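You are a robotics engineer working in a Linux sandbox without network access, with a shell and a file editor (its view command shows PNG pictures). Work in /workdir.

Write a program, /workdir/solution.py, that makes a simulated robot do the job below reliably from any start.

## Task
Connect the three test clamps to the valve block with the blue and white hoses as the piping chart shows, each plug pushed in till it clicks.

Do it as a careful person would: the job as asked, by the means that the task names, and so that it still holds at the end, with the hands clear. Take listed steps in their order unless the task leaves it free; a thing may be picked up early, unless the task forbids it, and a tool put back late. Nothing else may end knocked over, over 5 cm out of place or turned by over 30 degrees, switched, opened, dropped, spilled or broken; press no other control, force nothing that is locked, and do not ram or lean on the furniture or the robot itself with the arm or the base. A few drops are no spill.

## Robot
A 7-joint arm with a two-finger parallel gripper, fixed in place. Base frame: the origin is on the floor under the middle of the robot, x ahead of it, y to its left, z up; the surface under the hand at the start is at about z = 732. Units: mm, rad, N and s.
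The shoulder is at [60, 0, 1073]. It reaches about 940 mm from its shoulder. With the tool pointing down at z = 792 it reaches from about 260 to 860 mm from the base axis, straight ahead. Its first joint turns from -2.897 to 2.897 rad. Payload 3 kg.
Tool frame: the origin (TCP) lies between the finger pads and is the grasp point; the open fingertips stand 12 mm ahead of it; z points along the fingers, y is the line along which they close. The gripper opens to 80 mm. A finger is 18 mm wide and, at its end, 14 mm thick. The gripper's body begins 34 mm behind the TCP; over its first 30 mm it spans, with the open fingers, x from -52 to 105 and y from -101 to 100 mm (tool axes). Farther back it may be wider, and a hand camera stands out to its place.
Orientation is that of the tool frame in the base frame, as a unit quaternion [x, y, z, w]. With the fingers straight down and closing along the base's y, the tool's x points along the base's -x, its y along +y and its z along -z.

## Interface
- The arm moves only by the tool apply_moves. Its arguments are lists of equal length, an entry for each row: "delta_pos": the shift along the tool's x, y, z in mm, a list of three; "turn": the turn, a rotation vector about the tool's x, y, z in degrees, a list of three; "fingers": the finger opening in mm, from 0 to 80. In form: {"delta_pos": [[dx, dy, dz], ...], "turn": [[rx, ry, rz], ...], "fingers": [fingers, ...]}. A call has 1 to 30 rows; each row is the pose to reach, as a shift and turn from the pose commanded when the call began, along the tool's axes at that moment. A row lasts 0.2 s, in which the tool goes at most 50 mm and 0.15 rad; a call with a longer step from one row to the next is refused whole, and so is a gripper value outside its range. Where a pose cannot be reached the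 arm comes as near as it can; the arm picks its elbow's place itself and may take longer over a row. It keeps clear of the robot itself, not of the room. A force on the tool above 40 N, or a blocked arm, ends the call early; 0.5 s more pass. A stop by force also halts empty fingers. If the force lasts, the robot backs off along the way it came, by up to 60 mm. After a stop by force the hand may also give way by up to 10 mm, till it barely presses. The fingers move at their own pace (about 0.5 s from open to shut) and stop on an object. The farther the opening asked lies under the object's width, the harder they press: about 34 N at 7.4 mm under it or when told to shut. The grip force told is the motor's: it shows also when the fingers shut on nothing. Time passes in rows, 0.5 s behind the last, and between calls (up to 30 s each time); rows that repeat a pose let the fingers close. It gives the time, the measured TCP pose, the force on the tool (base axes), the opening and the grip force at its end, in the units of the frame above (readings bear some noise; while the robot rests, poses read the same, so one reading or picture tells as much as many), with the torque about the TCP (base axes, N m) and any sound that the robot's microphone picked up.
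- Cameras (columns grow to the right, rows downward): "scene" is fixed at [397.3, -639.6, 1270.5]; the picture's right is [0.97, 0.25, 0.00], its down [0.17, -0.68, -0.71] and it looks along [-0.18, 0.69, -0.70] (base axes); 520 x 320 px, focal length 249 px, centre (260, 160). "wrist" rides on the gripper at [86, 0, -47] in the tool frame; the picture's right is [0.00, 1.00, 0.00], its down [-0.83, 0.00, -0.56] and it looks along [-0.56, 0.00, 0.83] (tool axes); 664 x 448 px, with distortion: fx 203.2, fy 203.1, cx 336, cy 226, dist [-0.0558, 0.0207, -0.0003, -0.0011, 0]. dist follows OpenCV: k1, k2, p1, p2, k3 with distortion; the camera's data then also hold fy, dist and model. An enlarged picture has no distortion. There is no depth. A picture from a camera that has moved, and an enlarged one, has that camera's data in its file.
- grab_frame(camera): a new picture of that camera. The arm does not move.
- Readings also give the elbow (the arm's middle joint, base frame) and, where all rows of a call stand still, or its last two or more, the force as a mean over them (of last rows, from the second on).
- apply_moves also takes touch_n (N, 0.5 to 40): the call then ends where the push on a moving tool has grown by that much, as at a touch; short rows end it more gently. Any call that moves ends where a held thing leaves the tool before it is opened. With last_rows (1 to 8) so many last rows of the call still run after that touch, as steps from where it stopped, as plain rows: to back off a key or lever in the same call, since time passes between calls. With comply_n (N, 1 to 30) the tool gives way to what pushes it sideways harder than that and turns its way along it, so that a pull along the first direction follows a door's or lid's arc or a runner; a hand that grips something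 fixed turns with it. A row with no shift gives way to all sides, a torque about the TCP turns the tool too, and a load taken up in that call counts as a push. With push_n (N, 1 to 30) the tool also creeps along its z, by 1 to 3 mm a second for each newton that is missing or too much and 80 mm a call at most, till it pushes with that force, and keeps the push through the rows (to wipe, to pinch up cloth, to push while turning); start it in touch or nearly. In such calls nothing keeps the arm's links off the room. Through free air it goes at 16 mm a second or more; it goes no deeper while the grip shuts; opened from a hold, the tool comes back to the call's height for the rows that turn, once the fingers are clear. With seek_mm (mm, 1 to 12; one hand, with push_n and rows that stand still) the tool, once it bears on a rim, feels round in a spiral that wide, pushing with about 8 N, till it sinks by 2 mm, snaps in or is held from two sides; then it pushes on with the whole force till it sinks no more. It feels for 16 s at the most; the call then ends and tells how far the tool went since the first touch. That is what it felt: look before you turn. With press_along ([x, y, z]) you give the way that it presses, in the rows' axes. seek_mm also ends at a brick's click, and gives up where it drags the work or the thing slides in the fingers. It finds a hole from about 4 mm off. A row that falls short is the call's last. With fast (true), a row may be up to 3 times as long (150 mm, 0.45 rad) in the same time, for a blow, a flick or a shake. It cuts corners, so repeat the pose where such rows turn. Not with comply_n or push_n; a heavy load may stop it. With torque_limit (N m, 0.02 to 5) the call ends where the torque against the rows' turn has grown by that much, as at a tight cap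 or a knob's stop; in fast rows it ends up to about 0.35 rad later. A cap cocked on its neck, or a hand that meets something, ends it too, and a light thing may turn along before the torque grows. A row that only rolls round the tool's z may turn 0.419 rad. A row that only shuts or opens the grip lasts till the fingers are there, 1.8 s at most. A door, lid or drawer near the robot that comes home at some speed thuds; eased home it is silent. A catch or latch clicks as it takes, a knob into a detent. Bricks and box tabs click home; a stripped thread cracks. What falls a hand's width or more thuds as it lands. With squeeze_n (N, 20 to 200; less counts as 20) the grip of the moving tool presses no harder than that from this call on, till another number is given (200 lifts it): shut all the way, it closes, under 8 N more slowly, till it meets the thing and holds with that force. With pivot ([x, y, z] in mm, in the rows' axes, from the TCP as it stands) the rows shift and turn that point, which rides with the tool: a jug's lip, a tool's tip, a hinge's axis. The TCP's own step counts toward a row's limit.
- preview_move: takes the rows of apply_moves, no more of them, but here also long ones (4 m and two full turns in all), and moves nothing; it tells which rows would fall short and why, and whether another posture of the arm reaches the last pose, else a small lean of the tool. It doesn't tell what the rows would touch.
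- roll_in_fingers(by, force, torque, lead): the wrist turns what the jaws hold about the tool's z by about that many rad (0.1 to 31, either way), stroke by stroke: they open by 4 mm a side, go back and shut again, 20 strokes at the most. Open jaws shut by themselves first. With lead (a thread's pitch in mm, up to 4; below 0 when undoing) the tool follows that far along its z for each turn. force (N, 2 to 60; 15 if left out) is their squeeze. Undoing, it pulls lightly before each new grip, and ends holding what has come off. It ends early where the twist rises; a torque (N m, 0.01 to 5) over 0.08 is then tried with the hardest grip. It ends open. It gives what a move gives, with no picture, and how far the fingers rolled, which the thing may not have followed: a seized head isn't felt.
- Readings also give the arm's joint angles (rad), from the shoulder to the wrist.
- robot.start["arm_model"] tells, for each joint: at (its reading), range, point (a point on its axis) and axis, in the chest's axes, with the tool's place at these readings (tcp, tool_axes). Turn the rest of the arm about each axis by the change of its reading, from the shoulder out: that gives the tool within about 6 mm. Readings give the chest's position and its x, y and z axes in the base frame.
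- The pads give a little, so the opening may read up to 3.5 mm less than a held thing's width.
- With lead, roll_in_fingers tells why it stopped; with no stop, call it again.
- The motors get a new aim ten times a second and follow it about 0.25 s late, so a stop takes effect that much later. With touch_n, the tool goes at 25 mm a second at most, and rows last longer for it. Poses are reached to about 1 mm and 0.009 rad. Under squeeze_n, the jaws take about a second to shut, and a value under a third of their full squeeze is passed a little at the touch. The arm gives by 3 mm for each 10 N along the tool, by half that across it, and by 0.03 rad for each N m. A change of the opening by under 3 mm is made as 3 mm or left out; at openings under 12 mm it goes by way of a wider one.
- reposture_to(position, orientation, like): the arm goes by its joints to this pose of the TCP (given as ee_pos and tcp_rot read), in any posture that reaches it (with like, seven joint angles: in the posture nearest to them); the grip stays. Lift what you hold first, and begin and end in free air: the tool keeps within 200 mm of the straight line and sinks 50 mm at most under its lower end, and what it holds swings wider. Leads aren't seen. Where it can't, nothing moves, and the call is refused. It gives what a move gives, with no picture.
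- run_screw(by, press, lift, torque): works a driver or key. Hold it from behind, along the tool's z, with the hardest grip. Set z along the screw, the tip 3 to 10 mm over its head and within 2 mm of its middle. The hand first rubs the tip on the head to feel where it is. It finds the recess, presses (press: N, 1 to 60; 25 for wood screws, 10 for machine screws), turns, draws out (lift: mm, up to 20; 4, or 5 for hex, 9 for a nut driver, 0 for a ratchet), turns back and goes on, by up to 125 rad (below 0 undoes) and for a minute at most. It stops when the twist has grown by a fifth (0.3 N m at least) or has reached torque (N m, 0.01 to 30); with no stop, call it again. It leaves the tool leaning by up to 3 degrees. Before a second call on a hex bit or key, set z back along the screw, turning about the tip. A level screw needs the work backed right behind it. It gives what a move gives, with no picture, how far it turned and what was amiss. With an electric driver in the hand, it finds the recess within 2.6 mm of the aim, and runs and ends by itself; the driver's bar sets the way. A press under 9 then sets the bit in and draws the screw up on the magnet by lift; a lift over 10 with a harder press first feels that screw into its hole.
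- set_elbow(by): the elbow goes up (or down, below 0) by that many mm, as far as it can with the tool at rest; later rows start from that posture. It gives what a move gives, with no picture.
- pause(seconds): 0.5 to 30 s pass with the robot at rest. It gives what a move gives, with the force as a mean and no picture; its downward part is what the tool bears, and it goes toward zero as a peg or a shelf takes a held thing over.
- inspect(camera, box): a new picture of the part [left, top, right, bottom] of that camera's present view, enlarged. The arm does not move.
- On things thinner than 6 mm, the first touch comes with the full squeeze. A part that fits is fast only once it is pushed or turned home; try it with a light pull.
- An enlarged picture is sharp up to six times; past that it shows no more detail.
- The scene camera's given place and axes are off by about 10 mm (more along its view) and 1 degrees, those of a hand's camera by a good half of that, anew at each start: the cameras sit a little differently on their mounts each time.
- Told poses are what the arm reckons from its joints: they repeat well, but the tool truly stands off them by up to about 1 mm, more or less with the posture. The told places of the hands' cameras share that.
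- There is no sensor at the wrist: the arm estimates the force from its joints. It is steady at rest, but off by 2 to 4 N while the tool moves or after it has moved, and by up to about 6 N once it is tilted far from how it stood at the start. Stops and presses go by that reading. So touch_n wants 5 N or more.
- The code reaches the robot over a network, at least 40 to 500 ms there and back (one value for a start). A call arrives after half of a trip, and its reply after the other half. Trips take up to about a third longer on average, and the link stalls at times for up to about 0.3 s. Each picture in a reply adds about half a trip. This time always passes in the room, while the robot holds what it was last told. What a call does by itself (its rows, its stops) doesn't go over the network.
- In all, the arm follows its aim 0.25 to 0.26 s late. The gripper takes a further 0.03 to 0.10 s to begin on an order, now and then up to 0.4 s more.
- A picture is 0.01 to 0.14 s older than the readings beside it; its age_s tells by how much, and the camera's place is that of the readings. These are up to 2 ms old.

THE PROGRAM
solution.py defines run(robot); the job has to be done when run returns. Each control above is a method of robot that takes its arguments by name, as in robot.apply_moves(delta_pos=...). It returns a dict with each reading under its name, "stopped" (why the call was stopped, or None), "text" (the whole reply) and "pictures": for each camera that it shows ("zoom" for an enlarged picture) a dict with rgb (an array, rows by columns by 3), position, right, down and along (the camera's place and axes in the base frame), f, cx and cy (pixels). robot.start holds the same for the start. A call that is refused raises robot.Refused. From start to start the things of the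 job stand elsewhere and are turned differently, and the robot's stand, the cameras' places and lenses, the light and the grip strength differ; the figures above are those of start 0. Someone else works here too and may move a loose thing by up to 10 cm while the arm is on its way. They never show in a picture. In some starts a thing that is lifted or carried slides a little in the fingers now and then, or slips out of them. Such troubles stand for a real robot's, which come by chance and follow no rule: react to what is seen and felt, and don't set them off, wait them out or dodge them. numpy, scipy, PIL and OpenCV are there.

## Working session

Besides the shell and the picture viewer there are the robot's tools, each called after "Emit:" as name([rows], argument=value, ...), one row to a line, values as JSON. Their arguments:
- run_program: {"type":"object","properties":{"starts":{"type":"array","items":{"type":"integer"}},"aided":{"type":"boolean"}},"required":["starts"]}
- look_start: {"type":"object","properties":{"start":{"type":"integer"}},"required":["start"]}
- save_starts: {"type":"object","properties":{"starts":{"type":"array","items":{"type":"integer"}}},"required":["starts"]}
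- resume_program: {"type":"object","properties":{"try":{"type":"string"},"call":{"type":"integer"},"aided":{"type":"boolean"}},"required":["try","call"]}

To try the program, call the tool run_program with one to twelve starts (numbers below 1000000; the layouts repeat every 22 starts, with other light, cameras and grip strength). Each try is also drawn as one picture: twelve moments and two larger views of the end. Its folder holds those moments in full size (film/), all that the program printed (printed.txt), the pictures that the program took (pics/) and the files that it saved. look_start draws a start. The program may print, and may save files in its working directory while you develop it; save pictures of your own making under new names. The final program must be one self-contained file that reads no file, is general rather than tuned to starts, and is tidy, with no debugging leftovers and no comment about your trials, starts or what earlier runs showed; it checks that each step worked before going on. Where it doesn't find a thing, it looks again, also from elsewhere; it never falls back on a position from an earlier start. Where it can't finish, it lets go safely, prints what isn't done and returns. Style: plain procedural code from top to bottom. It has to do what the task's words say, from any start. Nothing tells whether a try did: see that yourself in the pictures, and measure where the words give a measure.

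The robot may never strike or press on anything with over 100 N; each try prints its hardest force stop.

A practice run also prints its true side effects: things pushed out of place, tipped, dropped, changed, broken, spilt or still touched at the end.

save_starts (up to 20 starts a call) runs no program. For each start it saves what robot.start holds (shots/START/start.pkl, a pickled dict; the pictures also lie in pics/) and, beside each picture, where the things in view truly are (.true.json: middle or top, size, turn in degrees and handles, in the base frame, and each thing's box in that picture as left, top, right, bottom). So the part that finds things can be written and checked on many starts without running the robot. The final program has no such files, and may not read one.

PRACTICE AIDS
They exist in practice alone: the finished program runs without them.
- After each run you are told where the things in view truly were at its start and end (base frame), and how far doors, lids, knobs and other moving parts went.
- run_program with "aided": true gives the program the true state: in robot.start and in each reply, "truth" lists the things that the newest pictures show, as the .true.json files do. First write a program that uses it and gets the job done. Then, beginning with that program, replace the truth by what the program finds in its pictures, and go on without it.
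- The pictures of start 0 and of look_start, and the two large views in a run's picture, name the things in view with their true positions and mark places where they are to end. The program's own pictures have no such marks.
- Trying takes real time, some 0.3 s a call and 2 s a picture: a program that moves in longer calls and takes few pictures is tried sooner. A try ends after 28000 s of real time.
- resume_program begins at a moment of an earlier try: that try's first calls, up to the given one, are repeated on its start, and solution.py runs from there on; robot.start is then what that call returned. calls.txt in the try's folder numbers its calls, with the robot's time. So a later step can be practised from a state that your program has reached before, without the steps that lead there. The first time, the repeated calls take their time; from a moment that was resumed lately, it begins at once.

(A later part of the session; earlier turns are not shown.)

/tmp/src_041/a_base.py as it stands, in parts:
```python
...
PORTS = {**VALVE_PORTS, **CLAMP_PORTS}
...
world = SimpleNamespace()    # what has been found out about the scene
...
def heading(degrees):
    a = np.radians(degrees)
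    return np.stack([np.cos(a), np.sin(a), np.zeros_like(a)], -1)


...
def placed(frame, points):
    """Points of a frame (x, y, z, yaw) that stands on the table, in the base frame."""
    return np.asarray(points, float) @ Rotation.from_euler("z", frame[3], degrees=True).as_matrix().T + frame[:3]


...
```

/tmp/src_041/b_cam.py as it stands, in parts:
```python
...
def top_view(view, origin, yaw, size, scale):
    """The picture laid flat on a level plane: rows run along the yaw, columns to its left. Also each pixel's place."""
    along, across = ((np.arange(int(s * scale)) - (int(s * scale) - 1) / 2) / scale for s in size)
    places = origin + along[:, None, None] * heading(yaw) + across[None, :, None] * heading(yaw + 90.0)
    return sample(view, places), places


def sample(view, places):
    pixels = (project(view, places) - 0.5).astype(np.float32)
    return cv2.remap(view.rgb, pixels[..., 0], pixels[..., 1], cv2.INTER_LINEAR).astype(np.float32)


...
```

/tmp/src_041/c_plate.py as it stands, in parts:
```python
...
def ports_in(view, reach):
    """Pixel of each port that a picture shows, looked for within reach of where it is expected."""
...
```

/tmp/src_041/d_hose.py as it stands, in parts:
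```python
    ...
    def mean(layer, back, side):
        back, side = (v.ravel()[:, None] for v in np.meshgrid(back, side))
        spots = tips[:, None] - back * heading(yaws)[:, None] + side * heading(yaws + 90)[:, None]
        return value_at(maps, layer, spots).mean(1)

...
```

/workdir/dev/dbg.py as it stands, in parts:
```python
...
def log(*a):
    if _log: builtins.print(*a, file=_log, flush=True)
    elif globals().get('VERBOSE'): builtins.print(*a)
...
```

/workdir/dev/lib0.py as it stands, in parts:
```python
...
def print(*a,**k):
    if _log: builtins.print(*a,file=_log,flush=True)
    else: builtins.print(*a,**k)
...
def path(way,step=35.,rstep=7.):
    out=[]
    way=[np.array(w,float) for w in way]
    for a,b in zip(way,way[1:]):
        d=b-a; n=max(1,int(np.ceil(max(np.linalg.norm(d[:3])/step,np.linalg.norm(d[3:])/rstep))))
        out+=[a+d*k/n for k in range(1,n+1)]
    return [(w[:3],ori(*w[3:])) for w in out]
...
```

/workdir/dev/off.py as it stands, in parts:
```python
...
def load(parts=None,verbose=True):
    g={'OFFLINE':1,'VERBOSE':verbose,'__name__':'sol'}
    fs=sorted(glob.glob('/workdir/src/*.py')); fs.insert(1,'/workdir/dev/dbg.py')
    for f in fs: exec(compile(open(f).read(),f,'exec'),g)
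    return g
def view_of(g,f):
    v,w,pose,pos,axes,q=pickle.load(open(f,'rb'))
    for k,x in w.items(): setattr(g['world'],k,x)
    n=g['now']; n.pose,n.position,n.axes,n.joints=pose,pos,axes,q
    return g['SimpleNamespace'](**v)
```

```bash
cd /workdir; cat src/d_chart.py src/d_hose.py src/d_tip.py src/e_arm.py
```

```text
# ---------------------------------------------------------------- the chart

def on_chart(up, left):
    up, left = np.broadcast_arrays(up, left)
    return np.stack([up * np.cos(CHART_SLOPE), left, 3 + up * np.sin(CHART_SLOPE)], -1)


def lines_on_chart(view):
    """(valve port, clamp port, colour) of each line that the chart's drawing shows, or None if it is unclear."""
    up, left = np.mgrid[0:CHART_SIZE[0], -CHART_SIZE[1] / 2:CHART_SIZE[1] / 2]
    sheet = sample(view, placed(world.chart, on_chart(up, left)))
    paper = np.median(sheet[120:180, 130:390], axis=(0, 1))
    inks = {"blue": sheet[..., 2] / paper[2] > 1.8 * sheet[..., 0] / paper[0], "white": sheet[..., 2] > 1.08 * paper[2]}
    along = np.linspace(CHART_LINE[-1], CHART_LINE[0], 60)
    lines = [[np.interp(along, CHART_LINE[::-1], (low, low, high, high)) for low in CHART_CLAMP_Y] for high in CHART_VALVE_Y]
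    columns = np.round(np.array(lines) + CHART_SIZE[1] / 2).astype(int)
    inked = np.array([ndimage.binary_dilation(ink, iterations=3)[along.astype(int), columns].mean(-1) for ink in inks.values()])
    pairs = list(zip(*linear_sum_assignment(-inked.max(0))))
    log("chart", [round(inked[:, i, j].max(), 2) for i, j in pairs], np.sort(inked.max(0).ravel())[-7].round(2))  #DBG
    if min(inked[:, i, j].max() for i, j in pairs) < 0.75:
        return None
    return [(list(VALVE_PORTS)[i], list(CLAMP_PORTS)[j], list(inks)[inked[:, i, j].argmax()]) for i, j in pairs]


def hidden_by_chart(eye, places):
    eye, places = seen_from(world.chart, eye), seen_from(world.chart, places)
    normal = np.array([-np.sin(CHART_SLOPE), 0, np.cos(CHART_SLOPE)])
    share = (eye @ normal) / ((eye - places) @ normal)
    hit = eye + share[..., None] * (places - eye)
    return (share > 0) & (share < 1) & (np.abs(hit[..., 1]) < CHART_SIZE[1] / 2 + 4) & (hit[..., 2] < on_chart(CHART_SIZE[0], 0.0)[2] + 4)


# ---------------------------------------------------------------- hoses and plugs

def ramp(x, low, high):
    return np.clip((x - low) / (high - low), 0, 1)


def on_plate(places):
    x, y, _ = np.moveaxis(seen_from(world.plate, places), -1, 0)
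    return (np.abs(x + 26) < 140) & (np.abs(y) < 187)


def colour_maps(view, origin, size, scale):
    """A flat map at the height of a lying plug's axis: how brassy, blue, white and unlike the table each spot is."""
    flat, places = top_view(view, origin, 0.0, size, scale)
    shown = ndimage.binary_erosion(flat.sum(-1) > 0, iterations=2) & ~hidden_by_chart(view.told_place, places)
    warmth = np.log((flat[..., 0] + 6) / (flat[..., 2] + 6)) - world.table_warmth
    light = np.log(flat.mean(-1) + 6)
    wood = (shown & (np.abs(warmth) < 0.09)).astype(np.float32)
    around = [cv2.blur(m, (int(50 * scale),) * 2) for m in (light * wood, wood)]
    lighter = light - (around[0] + 1e-3 * np.median(light[shown])) / (around[1] + 1e-3)
    white = ramp(-warmth, 0.08, 0.2) * ramp(-warmth, 0.8, 0.55) * ramp(lighter, -0.1, 0.12) * (1 - 0.6 * on_plate(places))
    layers = dict(brass=ramp(warmth, 0.15, 0.55), blue=ramp(-warmth, 0.6, 1.2), white=white,
                  thing=ramp(np.abs(warmth), 0.07, 0.22))
    return SimpleNamespace(origin=places[0, 0], scale=scale, places=places, shown=shown, flat=flat,
                           **{name: (layer * shown).astype(np.float32) for name, layer in layers.items()})


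def value_at(maps, layer, points):
    cells = (np.asarray(points)[..., :2] - maps.origin[:2]) * maps.scale
    return ndimage.map_coordinates(getattr(maps, layer), np.moveaxis(cells, -1, 0), order=1)


def plug_scores(maps, tips, yaws):
    """How well a plug with its tip at each place, pointing each way, explains a map; also how blue its collar is."""
    def mean(layer, back, side):
        back, side = (v.ravel()[:, None] for v in np.meshgrid(back, side))
        spots = tips[:, None] - back * heading(yaws)[:, None] + side * heading(yaws + 90)[:, None]
        return value_at(maps, layer, spots).mean(1)

    nose, body = np.linspace(1, NOSE - 2, 6), np.linspace(NOSE + 2, BARREL - 1, 8)
    score = mean("brass", nose, (-2.2, 0, 2.2)) - 0.5 * mean("brass", nose, (-4.6, 4.6))
    score += 0.4 * (mean("brass", (0.8,), (-1.5, 0, 1.5)) - mean("brass", (-0.8, -2), (-1.5, 0, 1.5)))
    score += mean("thing", body, (-5, -2, 2, 5)) - mean("brass", body, (-3, 0, 3)) - 0.6 * mean("thing", body, (-10.5, 10.5))
    blue, white = ((mean(c, (BARREL + 1.5, BARREL + 3.5), (-4, 0, 4)) + mean(c, COLLAR + np.array([2, 5, 8]), (-1, 1))) / 2
                   for c in ("blue", "white"))
    return score + np.maximum(blue, white), blue


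def fit_plug(maps, tip, yaw, stages):
    """Shifts and turns a plug on ever finer grids till it fits a map best."""
    for reach, swing in stages:
        x, y, a = (v.ravel() for v in np.meshgrid(*[np.linspace(-1, 1, 7)] * 3))
        tips, yaws = tip + reach * np.c_[x, y, 0 * x], yaw + swing * a
        scores, blueness = plug_scores(maps, tips, yaws)
        best = scores.argmax()
        tip, yaw = tips[best], yaws[best]
    return SimpleNamespace(tip=tip, yaw=wrap(yaw), score=scores[best], colour="blue" if blueness[best] > 0.35 else "white")


def plugs_in(maps):
    found, yaws = [], np.arange(0, 360, 6.0)
    for centre, area, points in blobs(maps.brass > 0.25, maps.places, maps.scale):
        if 6 < area < 600:
            for spot in points[::max(1, len(points) // 6)] if area > 130 else [centre]:
                tips = spot + (NOSE / 2 - 0.5) * heading(yaws)
                best = plug_scores(maps, tips, yaws)[0].argmax()
                found.append(fit_plug(maps, tips[best], yaws[best], ((3, 9), (1, 3))))
    plugs = []
    for plug in sorted(found, key=lambda p: -p.score):
        if plug.score > 1.6 and all(np.linalg.norm(plug.tip - other.tip) > 11 for other in plugs):
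            plugs.append(plug)
    return plugs


def back_from_tip(plug, distance):
    return plug.tip - np.multiply.outer(distance, heading(plug.yaw))


def trace_hose(maps, plug, plugs):
    """Follows a hose from a plug by a beam search: its middle line, and the plug at its other end or None."""
    others = [other for other in plugs if other is not plug and other.colour == plug.colour]
    lines, yaws, scores = back_from_tip(plug, COLLAR)[None, None], np.array([plug.yaw + 180]), np.zeros(1)
    turns, step = np.array([0, -5, 5, -11, 11, -18, 18, -27, 27.0]), 5.0
    best = -np.inf, lines[0], None
    for count in range(1, int(HOSE_LENGTH / step) + 6):
        parents = np.repeat(np.arange(len(lines)), len(turns))
        turned = np.tile(turns, len(lines))
        yaws = yaws[parents] + turned
        spots, aside = lines[parents, -1] + step * heading(yaws), 5.5 * heading(yaws + 90)
        sides = value_at(maps, plug.colour, spots + aside) + value_at(maps, plug.colour, spots - aside)
        gain = value_at(maps, plug.colour, spots) - 0.25 * sides - 0.25 - (turned / 32) ** 2
        again = np.linalg.norm(lines[parents, :-6] - spots[:, None], axis=2).min(1, initial=99) < 3
        scores = scores[parents] + gain - again
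        order = np.argsort(-scores)
        cells = np.round(np.c_[spots[:, :2] / 2.5, yaws / 12][order])
        kept = order[np.sort(np.unique(cells, axis=0, return_index=True)[1])[:120]]
        lines, yaws, scores = np.concatenate([lines[parents[kept]], spots[kept, None]], 1), yaws[kept], scores[kept]
        if scores[0] > best[0]:
            best = scores[0], lines[0], None
        for other in others if count * step > HOSE_LENGTH - 80 else []:
            arrived = (np.linalg.norm(lines[:, -1] - back_from_tip(other, COLLAR), axis=1) < 5) & (np.abs(wrap(yaws - other.yaw)) < 40)
            if arrived.any() and scores[arrived].max() + 8 > best[0]:
                best = scores[arrived].max() + 8, lines[arrived][0], other
    return best[1:]


def first_cover(maps, plug):
    """How far from a plug's tip another hose first lies across it or its hose; infinite where none does."""
    own = np.r_[back_from_tip(plug, np.arange(0, COLLAR, 5.0)), plug.line]
    own = ndimage.zoom(own, (3, 1), order=1)
    first = np.inf
    for other in maps.plugs:
        if other is not plug and other is not plug.mate and other.mate is not plug:
            gaps = np.linalg.norm(own[:, None] - ndimage.zoom(other.line, (3, 1), order=1), axis=2).min(1)
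            stretches, count = ndimage.label(gaps < 4)
            for (k,) in ndimage.minimum_position(gaps, stretches, range(1, count + 1)) if count else []:
                if gaps[k] < 2.5 and (value_at(maps, "blue", own[k:k + 1])[0] > 0.4) == (other.colour == "blue"):
                    first = min(first, k * 5 / 3)
    return first


def brass_in(view):
    rgb = cv2.GaussianBlur(view.rgb.astype(np.float32), (0, 0), 1.0)
    return np.log((rgb[..., 0] + 8) / (rgb[..., 2] + 8)) - world.table_warmth


def tip_in(view, guess):
    """The held plug's tip in the tool's axes, from the outline of its brass nose, and how clear that outline is."""
    brass = ramp(brass_in(view), 0.1, 0.9)
    outline = [((-back, side * 3.08), (0, side)) for back in (2.5, 3.5, 4.5, 5.5, 8.5, 9.5, 10.5, 11.5) for side in (-1, 1)]
    outline += [((0, side), (1, 0)) for side in np.linspace(-1.8, 1.8, 8)]
    edge, normal = np.moveaxis(np.array(outline) @ PLUG_AXES[:2], 1, 0)

    def contrast(tips, gap):
        pixels = [project(view, now.position + (tips[:, None] + edge + way * gap * normal) @ now.axes.T) - 0.5 for way in (-1, 1)]
        inner, outer = (ndimage.map_coordinates(brass, [p[..., 1], p[..., 0]], order=1) for p in pixels)
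        return (inner - outer).mean(1)

    tip = guess
    for reach, counts, gap in (((16, 4, 0), (33, 9, 1), 1.2), ((1.5, 1, 12), (11, 9, 13), 0.5), ((0.4, 0.3, 2), (9, 7, 17), 0.3)):
        tips = tip + corners(*[np.linspace(-r, r, n) for r, n in zip(reach, counts)]) @ PLUG_AXES
        tip = tips[contrast(tips, gap).argmax()]
    return tip, contrast(tip[None], 0.8)[0]


def lean_in(view, tip):
    """By how many degrees the held plug leans towards the camera: leaning away, its hexagon hides more of the nose.

    Gives None where glare hides the end of the nose."""
    backs = np.arange(8, 19, 0.1)
    pixels = project(view, now.position + (tip + corners(-backs, np.linspace(-2, 2, 5), (0,)) @ PLUG_AXES) @ now.axes.T) - 0.5
    if (ndimage.map_coordinates(view.rgb[..., 2], pixels.T[::-1], order=1) > 235).mean() > 0.12:
        return None
    brass = ndimage.map_coordinates(ramp(brass_in(view), 0.0, 0.7), pixels.T[::-1], order=1).reshape(-1, 5).mean(1)
    return np.degrees((backs[np.cumsum(brass - 0.5).argmax()] - NOSE_SHOWN) / PLUG_RADIUS)


# ---------------------------------------------------------------- the arm and what it must keep clear of

def learn_arm(start):
    model, chest = start["arm_model"], np.array(start["chest position"])
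    axes = unit(model["axis"])
    world.arm = SimpleNamespace(
        at=np.array(model["at"]), low=np.array(model["range"])[:, 0], high=np.array(model["range"])[:, 1],
        points=np.array(model["point"]) + chest, axes=axes, cross=np.array([np.cross(np.eye(3), a) for a in axes]),
        tcp=np.array(model["tcp"]) + chest, tool=Rotation.from_matrix(np.array(model["tool_axes"]).T).as_matrix())


def forward(joints):
    """For many postures: the tool's place and axes, and each joint's place and axis."""
    arm = world.arm
    turn, shift = np.tile(np.eye(3), (len(joints), 1, 1)), np.zeros((len(joints), 3))
    points, axes = [], []
    for j in range(7):
        points.append(turn @ arm.points[j] + shift)
        axes.append(turn @ arm.axes[j])
        angle = (joints[:, j] - arm.at[j])[:, None, None]
        turn = turn @ (np.eye(3) + np.sin(angle) * arm.cross[j] + (1 - np.cos(angle)) * (arm.cross[j] @ arm.cross[j]))
        shift = points[-1] - turn @ arm.points[j]
    return turn @ arm.tcp + shift, turn @ arm.tool, np.stack(points, 1), np.stack(axes, 1)


def track(joints, position, axes, rounds):
    """Follows tool poses by the least joint motion, as the robot does. Also gives the miss, in radians or 300 mm."""
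    for _ in range(rounds):
        tcp, tool, points, joint_axes = forward(joints)
        miss = np.c_[(position - tcp) / 300, Rotation.from_matrix(axes @ tool.swapaxes(1, 2)).as_rotvec()]
        slope = np.concatenate([np.cross(joint_axes, tcp[:, None] - points) / 300, joint_axes], 2)
        change = (slope @ np.linalg.solve(slope.swapaxes(1, 2) @ slope + 1e-3 * np.eye(6), miss[..., None]))[..., 0]
        change *= np.minimum(1, 0.4 / np.abs(change).max(1, keepdims=True).clip(1e-9))
        joints = np.clip(joints + change, world.arm.low, world.arm.high)
    return joints, np.linalg.norm(miss, axis=1)


def hand_points(opening):
    """Points on the outside of the hand, in the tool's axes."""
    across = np.linspace(-101, 101, 15)
    return np.vstack([
        corners((-20, 0, 20), across, (-35,)), corners((-30, 30), across, (-60, -100)),
        corners((-52, -38), (-16, 0, 16), (-47, -65, -82)),
        [(x, y, z) for x, z in ((97, -51), (111, -71), (78, -66), (55, -80)) for y in (-13, 0, 13)],
        corners((-9, 9), np.outer((-1, 1), opening / 2 + np.array([0, 14])).ravel(), (12, -6)),
        corners((-10, 10), (-opening / 2 - 24, opening / 2 + 24), (-28,))])


def plate_boxes():
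    boxes = [((-165, -187, 0), (112, 187, 10)), ((39, -154, 0), (100, 154, 40)), ((87, -140, 0), (101, 140, 53))]
    boxes += [((-156, y - 44, 0), (-45, y + 44, 51)) for y in (-CLAMP_PITCH, 0, CLAMP_PITCH)]
    boxes += [(port * (1, 1, 0) - (9, 9, 0), port + (9, 9, 33 * (name in world.plugged))) for name, port in PORTS.items()]
    return np.array(boxes, float)


def room_at(points):
    """How far points are from the test plate and from the chart."""
    boxes, local = plate_boxes().astype(np.float32), seen_from(world.plate, points).astype(np.float32)
    room = np.full(local.shape[:-1], np.inf, np.float32)
    for low, high in boxes:
        beyond = np.maximum(low - local, local - high)
        room = np.minimum(room, np.linalg.norm(np.maximum(beyond, 0), axis=-1) + np.minimum(beyond.max(-1), 0))
    x, y, z = np.moveaxis(seen_from(world.chart, points), -1, 0)
    over_face, top = z * np.cos(CHART_SLOPE) - x * np.sin(CHART_SLOPE), on_chart(CHART_SIZE[0], 0.0)
    return np.minimum(room, np.max([over_face, np.abs(y) - CHART_SIZE[1] / 2, z - top[2], x - top[0] - 60], 0) - 5)


def hand_room(poses, opening):
    """For many poses: how far the hand and the wrist's lower end stay from the test plate and the chart."""
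    poses = np.asarray(poses, float)
    axes = axes_of(poses).swapaxes(1, 2)
    hand = poses[:, None, :3] + hand_points(opening) @ axes
    wrist = poses[:, None, :3] + corners((0,), (0,), (-135, -165, -195, -225)) @ axes
    return np.minimum(room_at(hand).min(1), room_at(wrist).min(1) - 50)


def arm_room(joints):
    points = forward(joints)[2]
    links = points[:, None, 4] + np.linspace(0, 1, 6)[:, None] * (points[:, 3] - points[:, 4])[:, None]
    return np.minimum(room_at(links), links[..., 2] - world.plate[2]).min(1) - 105


def rehearse(ways, joints):
    """Plays ways through on the arm model: the postures along each, and its worst miss."""
    rows = [steps_along(way, 45.0, 9.0) for way in ways]
    length = max(len(r) for r in rows)
    rows = np.array([np.r_[r, np.repeat(r[-1:], length - len(r), 0)] for r in rows])
    axes, postures, worst = axes_of(rows), [np.broadcast_to(joints, (len(ways), 7))], 0
    for k in range(length):
        posture, miss = track(postures[-1], rows[:, k, :3], axes[:, k], 3)
        postures.append(posture)
        worst = np.maximum(worst, miss)
    return rows, np.stack(postures, 1), worst
```

```bash
cd /workdir; cat src/f_plan.py; cat dev/off.py dev/fake.py dev/mv.py
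```

```text
# ---------------------------------------------------------------- choosing ways

def swings(start, *places, end):
    """Ways from a pose by some places to another: turning round either side, with yaw and pitch early or late."""
    path = np.array([start[:3], *places, end[:3]])
    marks = np.cumsum(np.r_[0, np.linalg.norm(np.diff(path, axis=0), axis=1) + 1])
    shares = np.union1d(marks / marks[-1], np.linspace(0, 1, 7))
    track_of_tcp = [np.interp(shares, marks / marks[-1], column) for column in path.T]
    short = wrap(end[3] - start[3])
    return [list(np.column_stack(track_of_tcp + [start[3] + np.interp(shares, turning, (0, swing)),
                                                 np.interp(shares, tilting, (start[4], end[4])), start[5] * (1 - shares)]))
            for swing in (short, short - np.copysign(360, short)) if abs(swing) < 330
            for turning in ((0, 1), (0, 1 / 2), (1 / 3, 1))
            for tilting in ((0, 1), (0, 1 / 3), (1 / 3, 2 / 3), (2 / 3, 1))]


def best_way(ways, opening, extra=0.0):
    """The way that the arm follows most easily and clear of everything, or None."""
    if not ways:
        return None
    rows, postures, miss = rehearse([[now.pose, *way] for way in ways], now.joints)
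    margin = np.minimum(postures - world.arm.low, world.arm.high - postures).min(2)
    steps = np.abs(np.diff(postures, axis=1)).max(2)
    costs = extra + steps.sum(1) + 20 * ramp(steps.max(1), 0.4, 1.0) + 8 * ramp(margin[:, -1], 0.3, 0) + 4 * ramp(margin.min(1), 0.2, 0)
    costs += 10 * ramp(np.abs(postures[..., 2]).max(1), 0.8, 1.6)
    for k in np.argsort(costs):
        if miss[k] > 0.025 or postures[k, :, 3].min() < min(0.55, now.joints[3] - 0.05):
            continue
        room = hand_room(rows[k], opening)
        if room[2:].min() > min(2.0, room[0] - 1) and room[-1] > 2 and arm_room(postures[k]).min() > 0:
            log("way", k, "of", len(ways), "cost %.1f" % costs[k], "step %.2f" % steps[k].max(), "margin %.2f" % margin[k].min(), "ends", postures[k, -1])  #DBG
            return ways[k]
    log("no way", "miss", miss.min(), [(round(hand_room(rows[k], opening).min()), round(arm_room(postures[k]).min()), postures[k, :, 3].min().round(2)) for k in np.flatnonzero(miss < 0.025)[:5]])  #DBG
    return None


def over(place, height):
    return np.r_[place[:2], world.plate[2] + height]


def in_reach(place):
    """A place to pass through, drawn in towards the robot where the arm would be stretched."""
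    limit = np.interp(place[2] - world.plate[2], (150, 280, 450, 600), (800, 740, 670, 560))
    return np.r_[place[:2] * min(1.0, limit / np.linalg.norm(place[:2])), place[2]]


def ways_to(pose, height=270.0):
    """Ways that rise, swing over at a height above the table and sink to a pose."""
    start, end = (np.r_[p[:2], max(p[2], world.plate[2] + min(height, 110.0)), p[3:]] for p in (now.pose, pose))
    tops = [p[:3] if p[2] > world.plate[2] + height - 5 else in_reach(over(p, height)) for p in (start, end)]
    return [way + [pose] for way in swings(start, *tops, end=end)]


def look_down_from(x, y, height):
    """Brings the camera over a spot of the plate's frame, or as near to that as the arm reaches, with the elbow up."""
    spot = placed(world.plate, (x, y, height))
    back = max(0.0, np.linalg.norm(spot[:2]) - 600)
    pose = viewing_pose(spot - back * heading(azimuth(spot)), world.plate[3] + 180, 22 - back / 8)
    way = best_way(ways_to(pose), now.opening)
    if way and not go(*way, rest=1):
        raise Trouble("the hand was held up on its way")
    if not way or abs(now.joints[2]) > 0.45:
        upright = np.r_[np.radians(azimuth(pose)), 0.3, 0, 1.5, 0, 1.5, np.radians(azimuth(pose) - world.plate[3])]
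        note(now.robot.reposture_to(position=pose[:3].tolist(), orientation=Rotation.from_matrix(axes_of(pose)).as_quat().tolist(),
                                    like=track(upright[None], pose[:3], axes_of(pose), 12)[0][0].tolist()))
        now.pose = pose_of(now.position, now.axes)
        log("elbow", now.reply["clock"], now.joints, now.position - pose[:3], now.reply["stopped"])  #DBG


def shrug(height):
    """A way that tips the hand back till the camera hangs down, lifts it so that a hose slides off, and rights it; or None."""
    ways, costs = [], []
    for pitch, lift, ahead in corners((-90, -80, -70), (0, 20, 40), (0, 50)):
        tipped = np.r_[now.pose[:3] + lift * UP - ahead * heading(now.pose[3]), now.pose[3], pitch, 0]
        top = over(tipped, max(height, tipped[2] - world.plate[2]) + 60)
        ways.append([tipped, np.r_[top, tipped[3:]], np.r_[top, now.pose[3], -30, 0]])
        costs.append(pitch / 2 + lift / 8 + ahead / 12)
    return best_way(ways, now.opening, np.array(costs))


def rise(height, *way):
    """Lifts the hand out from among the hoses. Where one has caught on it, slackens it and draws the hand from under it."""
    way, tried = [now.pose, *way], []
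    for _ in range(9):
        if way[-1][2] < world.plate[2] + height:
            way.append(np.r_[over(way[-1], height), way[-1][3:]])
        if go(*way, step=10.0, turn=4.0, touch_n=11):
            return
        taut = np.r_[note(now.robot.pause(seconds=0.5))["force"], now.reply["ft_torque"]]
        go(shifted(now.pose, 15 * unit(taut[:3])), rest=2)
        pull, twist = np.split(taut - np.r_[now.force, now.reply["ft_torque"]], 2)
        lever = 1000 * np.cross(pull, twist) / (pull @ pull)
        lever = (lever - pull * lever[2] / min(pull[2], -1.0)) * (1, 1, 0)
        back, side = heading(now.pose[3]), heading(now.pose[3] + 90)
        log("HOOKED", taut, pull, twist, lever @ back, lever @ side)  #DBG
        if np.linalg.norm(pull) < 2.5:
            way = [now.pose]
        elif pull[2] > -0.4 * np.linalg.norm(pull):
            way = [shifted(now.pose, 25 * unit(pull) + 15 * UP)]
        elif abs(lever @ side) > max(70, lever @ back):
            way = [shifted(now.pose, -70 * unit(lever) + 10 * UP)]
        elif "ahead" not in tried and (lever @ back > 50 or now.pose[4] > -5):
            way, tried = [shifted(now.pose, -70 * back + 15 * UP)], ["ahead"]
        elif tried == ["ahead"] and (way := shrug(height)):
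            log("SHRUG", way[0][4])  #DBG
            tried.append("shrug")
        else:
            way, tried = [np.r_[now.pose[:3] + 15 * back, now.pose[3], 5, 0], np.r_[now.pose[:3] + 45 * back + 20 * UP, now.pose[3], 15, 0]], []
    raise Trouble("the hand is caught in a hose")


def grip_pose(plug, skew=0.0):
    return np.r_[back_from_tip(plug, GRIP_BACK + abs(skew) / 20) + GRIP_ABOVE * UP, plug.yaw + skew, TILT, 0.0]


def before(pose, height):
    """The pose from which the camera sees the plug that a grip pose would take."""
    return shifted(pose, height * UP - 20 * heading(pose[3]))


def plugging_pose(port, yaw, depth, rock=0.0):
    """The pose in which the held plug stands upright, or rocked by some degrees, with its tip at a depth in a port."""
    pose = np.array([0, 0, 0, yaw, TILT - 90.0 - now.lean + rock, 0])
    pose[:3] = placed(world.plate, PORTS[port]) - depth * UP - axes_of(pose) @ now.tip
    return pose


def failures_at(place):
    return sum(np.linalg.norm((place - spot)[:2]) < 15 for spot in world.shunned)


def approach_mark(port, yaw):
    """The place under which failures at a port with the hand at about a yaw are counted."""
    return placed(world.plate, PORTS[port]) + 40 * heading(yaw)


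def roomy_yaws(port):
    """Yaws at which the hand has room at a port, with its camera clear of finished hoses; each with a cost."""
    sides = np.arange(160.0, 346.0, 5.0)
    poses = np.array([plugging_pose(port, world.plate[3] + side, NOSE + 1) for side in sides])
    room = hand_room(poses, OPEN)
    hoses = [np.linspace(PORTS[a], PORTS[b], 12) for a, b, _ in world.lines if {a, b} <= world.plugged]
    camera = seen_from(world.plate, poses[:, :3] + 110 * heading(poses[:, 3]))
    gaps = KDTree(np.vstack(hoses + [np.full((1, 3), 1e3)])[:, :2]).query(camera[:, :2])[0]
    costs = 8 * ramp(room, 8, 2) + 15 * ramp(gaps, 50, 15) + 2 * ramp(gaps, 80, 50) + np.abs(sides - 255) / 30
    costs += 2 * ramp(hand_room(poses - (0, 0, 0, 0, 6, 0), OPEN), 3, -2)
    costs += [3 * failures_at(approach_mark(port, yaw)) for yaw in poses[:, 3]]
    chosen = []
    for k in np.argsort(costs):
        if room[k] > 2 and all(abs(sides[k] - sides[other]) > 12 for other in chosen):
            chosen.append(k)
    log("yaws", np.array([(sides[k], room[k], costs[k]) for k in chosen]).round(1).tolist())  #DBG
    return [(world.plate[3] + sides[k], costs[k]) for k in chosen]


def tethered_ways(anchor, end):
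    """Ways for a held plug whose hose hangs from a port, with a cost for how far each winds the hose round the hand."""
    port = placed(world.plate, PORTS[anchor])
    first, last = (port + min(170, np.linalg.norm(out)) * unit(out) for out in ((p[:3] - port) * (1, 1, 0) for p in (now.pose, end)))
    ways, costs = [], []
    for places in ([first, last], *([first, port + 75 * heading(world.plate[3] + side), last] for side in (0, 180))):
        for way in swings(now.pose, *(over(place, 250.0) for place in places), end=end):
            rows = steps_along([now.pose, *way], 20.0, 20.0)
            winding = np.unwrap(wrap(azimuth(port - rows[:, :3]) - rows[:, 3] - 180), period=360)
            ways.append(way)
            costs.append(20 * ramp(np.abs(winding).max(), 95, 260) + 4 * ramp(abs(winding[-1]), 100, 160))
    return ways, np.array(costs)
import glob,pickle,sys
def load(parts=None,verbose=True):
    g={'OFFLINE':1,'VERBOSE':verbose,'__name__':'sol'}
    fs=sorted(glob.glob('/workdir/src/*.py')); fs.insert(1,'/workdir/dev/dbg.py')
    for f in fs: exec(compile(open(f).read(),f,'exec'),g)
    return g
def view_of(g,f):
    v,w,pose,pos,axes,q=pickle.load(open(f,'rb'))
    for k,x in w.items(): setattr(g['world'],k,x)
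    n=g['now']; n.pose,n.position,n.axes,n.joints=pose,pos,axes,q
    return g['SimpleNamespace'](**v)
import sys,time; sys.path.insert(0,'dev'); from off import *
g=load(); globals().update(g)
class Stop(Exception): pass
def fake_send(rows,**o):
    q=now.joints[None]
    for r in np.asarray(rows,float): q,_=track(q,r[:3],axes_of(r),4)
    now.joints=q[0]; now.pose=np.array(rows[-1],float); now.position=now.pose[:3].copy(); now.axes=axes_of(now.pose); return True
g['send']=fake_send
def state(run,n):
    v=view_of(g,f'runs/{run}/v{n:03d}.pkl'); now.tip,now.opening=pickle.load(open(f'runs/{run}/n{n:03d}.pkl','rb')); now.lean=0; now.width=14.4; now.heard=''
    if not hasattr(world,'maps'): world.maps={}
    g['take_picture']=lambda *a:v; return v
def resurvey(run,n,side):
    state(run,n); l=g['look_down_from']; g['look_down_from']=lambda *a:None; m=survey(side,0); g['look_down_from']=l; return m
def timed(f,*a):
    t=time.time()
    try: f(*a)
    except Trouble as e: print('TROUBLE',e)
    print('   -- %s %.1f s'%(f.__name__,time.time()-t))
import sys,pickle,cv2,numpy as np,re
out,cols,sc=sys.argv[1],int(sys.argv[2]),float(sys.argv[3]); ims=[]
for f in sys.argv[4:]:
    im=cv2.imread(f) if f.endswith('png') else pickle.load(open(f,'rb'))[0]['rgb'][...,::-1]
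    im=cv2.resize(im,None,fx=sc,fy=sc,interpolation=cv2.INTER_AREA if sc<1 else cv2.INTER_CUBIC)
    cv2.putText(im,re.sub(r'.*start|\.p..','',f),(3,14),0,.5,(0,255,255),1); ims.append(im)
h=max(i.shape[0] for i in ims); w=max(i.shape[1] for i in ims)
M=np.zeros((h*-(-len(ims)//cols),w*cols,3),np.uint8)
for k,i in enumerate(ims): M[k//cols*h:k//cols*h+i.shape[0],k%cols*w:k%cols*w+i.shape[1]]=i
cv2.imwrite(out,M)
```

```bash
cd /workdir; grep -v '^send' runs/041_start337/log.txt | head -40; cat runs/041_start337/printed.txt; python3 dev/mv.py v/a.png 3 0.7 runs/041_start344/v00{1,2,3,4,5}.pkl runs/041_start337/v00{1,2,3,4,5,6,7}.pkl
```

```text
picture 1
picture 2
adjust [10] [287.08 426.44 727.18  45.19] [-0. -0.  0.] [ 0.11  0.12 -0.03] rms 0.03641686930891657
picture 3
picture 4
adjust [10, 9] [287.17 426.19 720.61  45.01] [0.03 1.84 6.32] [0.13 0.11 0.17] rms 0.09247063170872542
picture 5
picture 6
picture 7
picture 8
adjust [10] [287.22 426.33 727.17  45.19] [ 0.  0. -0.] [ 0.1   0.11 -0.03] rms 0.04875432672570217
picture 9
picture 10
adjust [10, 9] [287.39 426.14 720.54  45.15] [-0.05  1.78  6.39] [0.1  0.09 0.03] rms 0.10762743862451317
picture 11
picture 12
picture 13
picture 14
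adjust [10] [287.07 426.51 726.93  45.21] [ 0. -0. -0.] [ 0.11  0.13 -0.04] rms 0.0414078864480905
picture 15
picture 16
adjust [10, 9] [286.86 426.06 720.36  45.03] [-0.02  1.52  6.42] [0.15 0.14 0.15] rms 0.07840692535840889
picture 17
picture 18
No hose is connected: the test plate was not found
```

View /workdir/v/a.png

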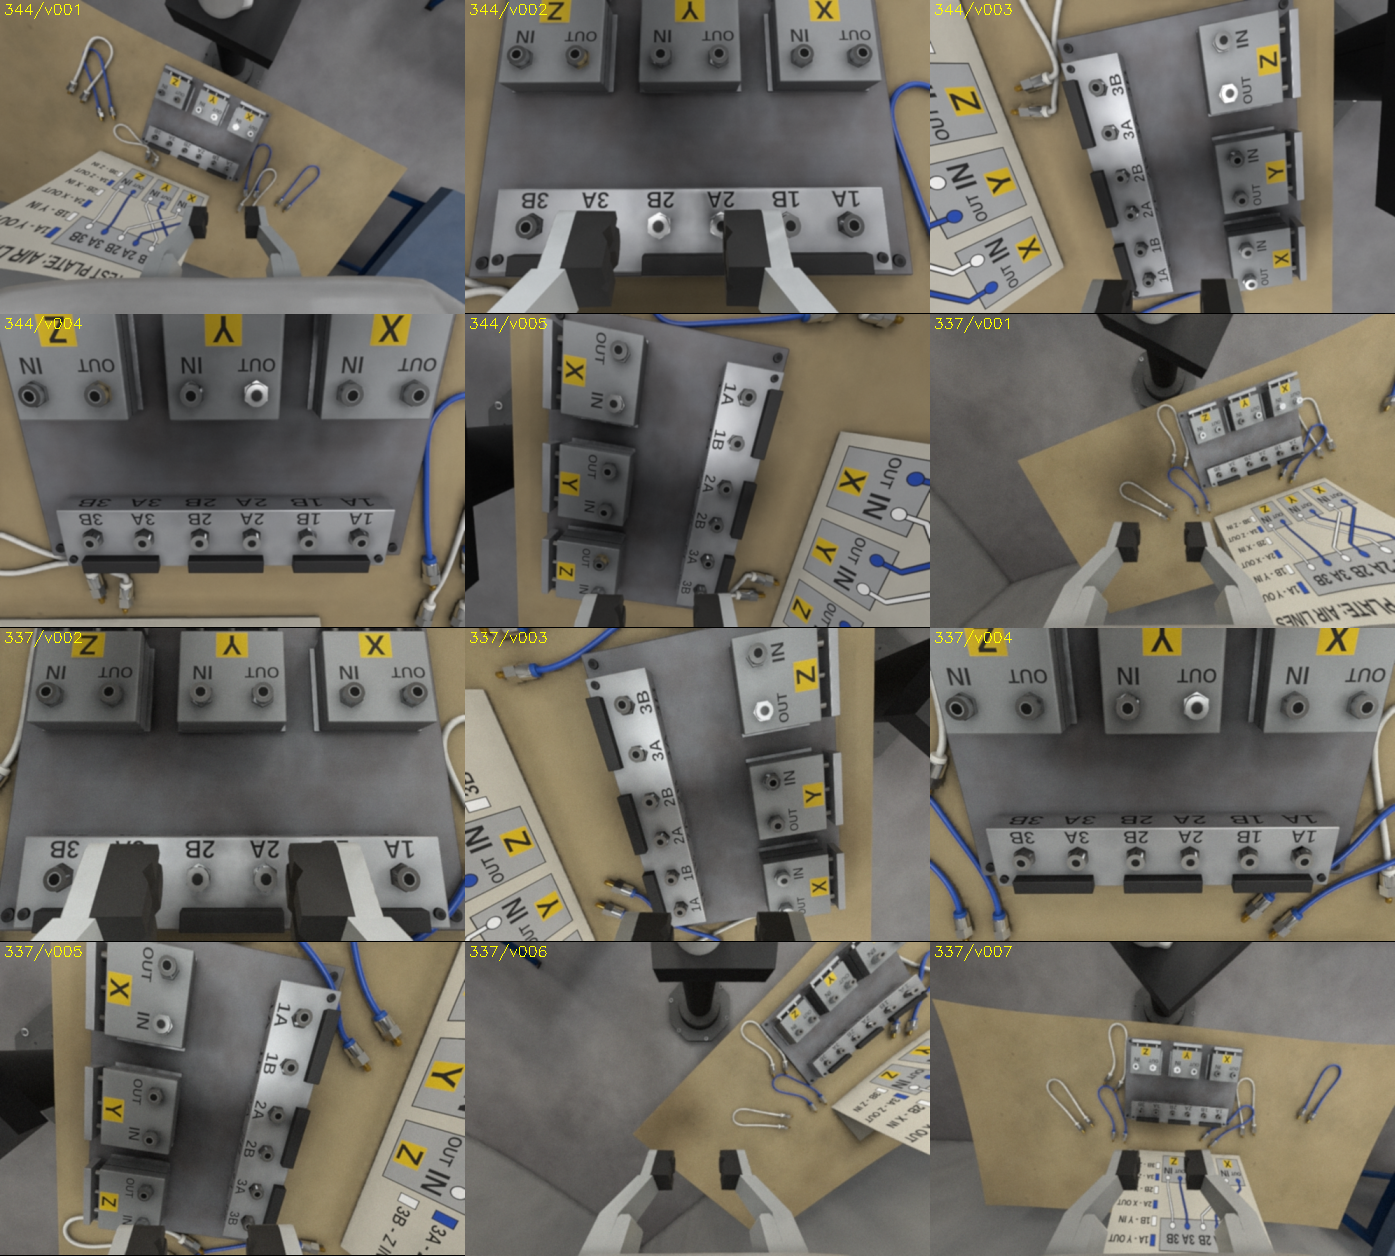

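```bash
cd /workdir; cat > dev/t25.py <<'E'
import sys,time; sys.path.insert(0,'dev'); from off import *
g=load(); globals().update(g)
def hm(view, guess):
    radii, rays = np.arange(1.5, 6.01, 0.1), heading(np.arange(0, 360, 10.0))
    for _ in range(2):
        grey = np.log(sample(view, guess + rays[:, None] * radii[None, :, None]).mean(-1) + 20)
        rise = ndimage.gaussian_filter1d(grey, 3, axis=1, order=1) * (np.abs(radii - 3.8) < 1.4)
        edge = radii[rise.argmax(1)]
        design = np.c_[rays[:, :2], np.ones(len(rays))]
        fit = least_squares(lambda c: design @ c - edge, [0, 0, 3.8], loss="soft_l1", f_scale=0.15)
        guess = guess + np.r_[fit.x[:2], 0]
    print('(%.2f r%.2f)'%(np.median(np.abs(fit.fun)),fit.x[2]),end=' ')
    return guess if np.median(np.abs(fit.fun)) < 0.2 and abs(fit.x[2] - 3.8) < 0.5 else None
g['hole_middle']=hm
for r in sys.argv[1:]:
    for n in range(2,6):
        v=view_of(g,f'runs/{r}/v{n:03d}.pkl'); print(r,n,v.rgb.shape,v.focal,world.plate)
        f=ports_in(v,16); print('\n ',len(f))
E
python3 dev/t25.py 041_start344 041_start337 041_start332
```

```text
041_start344 2 (447, 664, 3) [576.5 576.5] [463.84  98.   725.     0.07]
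(0.03 r3.28) (0.02 r3.42) (0.34 r2.83) (0.01 r3.79) (0.05 r3.24) (0.04 r3.11) (0.04 r3.18) (0.04 r3.23) (0.02 r3.24) (0.04 r3.18) (0.04 r3.10) 
  2
041_start344 3 (447, 664, 3) [376.5 376.5] [463.84  98.   725.     0.07]
(0.06 r2.62) (0.11 r2.68) (0.09 r2.86) (0.07 r2.93) (0.06 r3.06) (0.05 r3.09) (0.10 r3.23) (0.12 r3.11) (0.06 r2.96) (0.07 r2.85) (0.00 r3.70) (0.03 r3.37) 
  2
041_start344 4 (447, 664, 3) [538.2 538.2] [463.84  98.   725.     0.07]
(0.05 r3.04) (0.05 r3.10) (0.05 r3.18) (0.04 r3.22) (0.06 r3.17) (0.04 r3.07) (0.05 r3.29) (0.06 r3.33) (0.02 r3.68) (0.05 r3.33) (0.03 r3.29) (0.05 r3.21) 
  3
041_start344 5 (447, 664, 3) [377.3 377.3] [463.84  98.   725.     0.07]
(0.05 r3.14) (0.06 r3.14) (0.06 r2.87) (0.16 r2.88) (0.05 r3.24) (0.04 r3.32) (0.06 r2.98) (0.06 r2.88) (0.12 r2.65) 
  1
041_start337 2 (447, 664, 3) [574. 574.] [283.67 422.66 725.    45.18]
(0.05 r3.55) (0.05 r3.67) (0.05 r3.74) (0.04 r3.52) (0.07 r3.42) (0.05 r3.42) (0.01 r3.51) (0.04 r3.54) (0.02 r3.50) (0.03 r3.42) 
  10
041_start337 3 (447, 664, 3) [376.4 376.4] [287.08 426.44 727.18  45.19]
(0.10 r2.82) (0.10 r2.99) (0.08 r3.17) (0.07 r3.18) (0.05 r3.26) (0.03 r3.28) (0.09 r3.32) (0.09 r3.18) (0.07 r3.02) (0.05 r3.92) (0.02 r3.50) 
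  3
041_start337 4 (447, 664, 3) [540.5 540.5] [287.08 426.44 727.18  45.19]
(0.04 r3.26) (0.04 r3.29) (0.05 r3.35) (0.05 r3.38) (0.07 r3.32) (0.06 r3.28) (0.05 r3.53) (0.03 r3.49) (0.05 r3.76) (0.04 r3.53) (0.05 r3.54) (0.06 r3.41) 
  9
041_start337 5 (447, 664, 3) [367.4 367.4] [287.17 426.19 720.61  45.01]
(0.05 r3.29) (0.05 r3.28) (0.08 r3.12) (0.06 r2.98) (0.09 r2.85) (0.11 r2.79) (0.04 r3.44) (0.03 r3.61) (0.08 r3.16) (0.08 r3.07) (0.09 r2.88) 
  2
041_start332 2 (447, 664, 3) [574. 574.] [276.71 424.97 725.    45.27]
(0.06 r3.51) (0.04 r3.63) (0.04 r3.65) (0.04 r3.44) (0.04 r3.46) (0.01 r3.49) (0.02 r3.58) (0.06 r3.53) (0.05 r3.46) (0.02 r3.39) 
  10
041_start332 3 (447, 664, 3) [374.7 374.7] [289.16 428.75 722.06  45.05]
(0.18 r2.93) (0.14 r3.00) (0.07 r3.18) (0.06 r3.24) (0.06 r3.36) (0.04 r3.38) (0.24 r2.60) (0.10 r3.42) (0.08 r3.21) (0.07 r3.17) (0.04 r3.98) (0.02 r3.59) 
  5
041_start332 4 (447, 664, 3) [535.7 535.7] [287.54 427.9  723.01  45.  ]
(0.06 r3.32) (0.05 r3.34) (0.04 r3.42) (0.06 r3.43) (0.03 r3.38) (0.06 r3.31) (0.05 r3.56) (0.04 r3.55) (0.05 r3.75) (0.03 r3.57) (0.05 r3.57) (0.06 r3.48) 
  12
041_start332 5 (447, 664, 3) [373.7 373.7] [286.63 427.74 721.3   44.8 ]
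(0.04 r3.37) (0.09 r3.31) (0.10 r3.17) (0.08 r3.13) (0.05 r2.88) (0.08 r2.71) (0.05 r3.55) (0.05 r3.75) (0.10 r3.20) (0.11 r3.11) (0.10 r2.95) (0.21 r2.99) 
  4
```

```bash
cd /workdir; cat > dev/t26.py <<'E'
import sys,time; sys.path.insert(0,'dev'); from off import *
g=load(); globals().update(g)
rows=[]
for r in sys.argv[1:]:
    for n in range(2,6):
        v=view_of(g,f'runs/{r}/v{n:03d}.pkl')
        rows.append(np.hstack([top_view(v,placed(world.plate,p),world.plate[3],(22,22),5.0)[0] for p in PORTS.values()]))
cv2.imwrite('v/a.png',np.clip(np.vstack(rows)*1.3,0,255)[...,::-1])
E
python3 dev/t26.py 041_start337 041_start332; cat dev/t22.py; ls runs | wc -l; ls shots | head -50
```

```text
exec(open('dev/fake.py').read())
import glob
for f in sorted(glob.glob('runs/0[2-9]*/log.txt')):
    n=0; r=f.split('/')[1]
    for l in open(f):
        if l.startswith('picture'): n=int(l.split()[1])
        if l.startswith('check'):
            S={}
            for k in (n-2,n-1,n):
                view=view_of(g,f'runs/{r}/v{k:03d}.pkl')
                if k==n-2: believed=set(world.plugged)
                for port in PORTS:
                    flat, places = top_view(view, placed(world.plate, PORTS[port]), 0.0, (17, 17), 3.0)
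                    score, places = hole_scores(flat.mean(-1), 3.0)[19:32, 19:32], places[19:32, 19:32]
                    ok=hole_middle(view, places.reshape(-1, 3)[score.argmax()]) is not None
                    S.setdefault(port,[]).append('%d%s'%(100*score.max(),'*' if ok else ''))
            print(r,n,'IN:',' '.join(p.replace(' ','')+':'+','.join(S[p]) for p in believed if any('*' in s or int(s)>25 for s in S[p])),'| OUT:',' '.join(','.join(S[p]) for p in PORTS if p not in believed))
113
0
1
10
11
12
13
14
15
16
17
18
19
2
20
21
3
4
5
6
7
8
9[ WARN:0@0.591] global loadsave.cpp:1063 imwrite_ Unsupported depth image for selected encoder is fallbacked to CV_8U.
```

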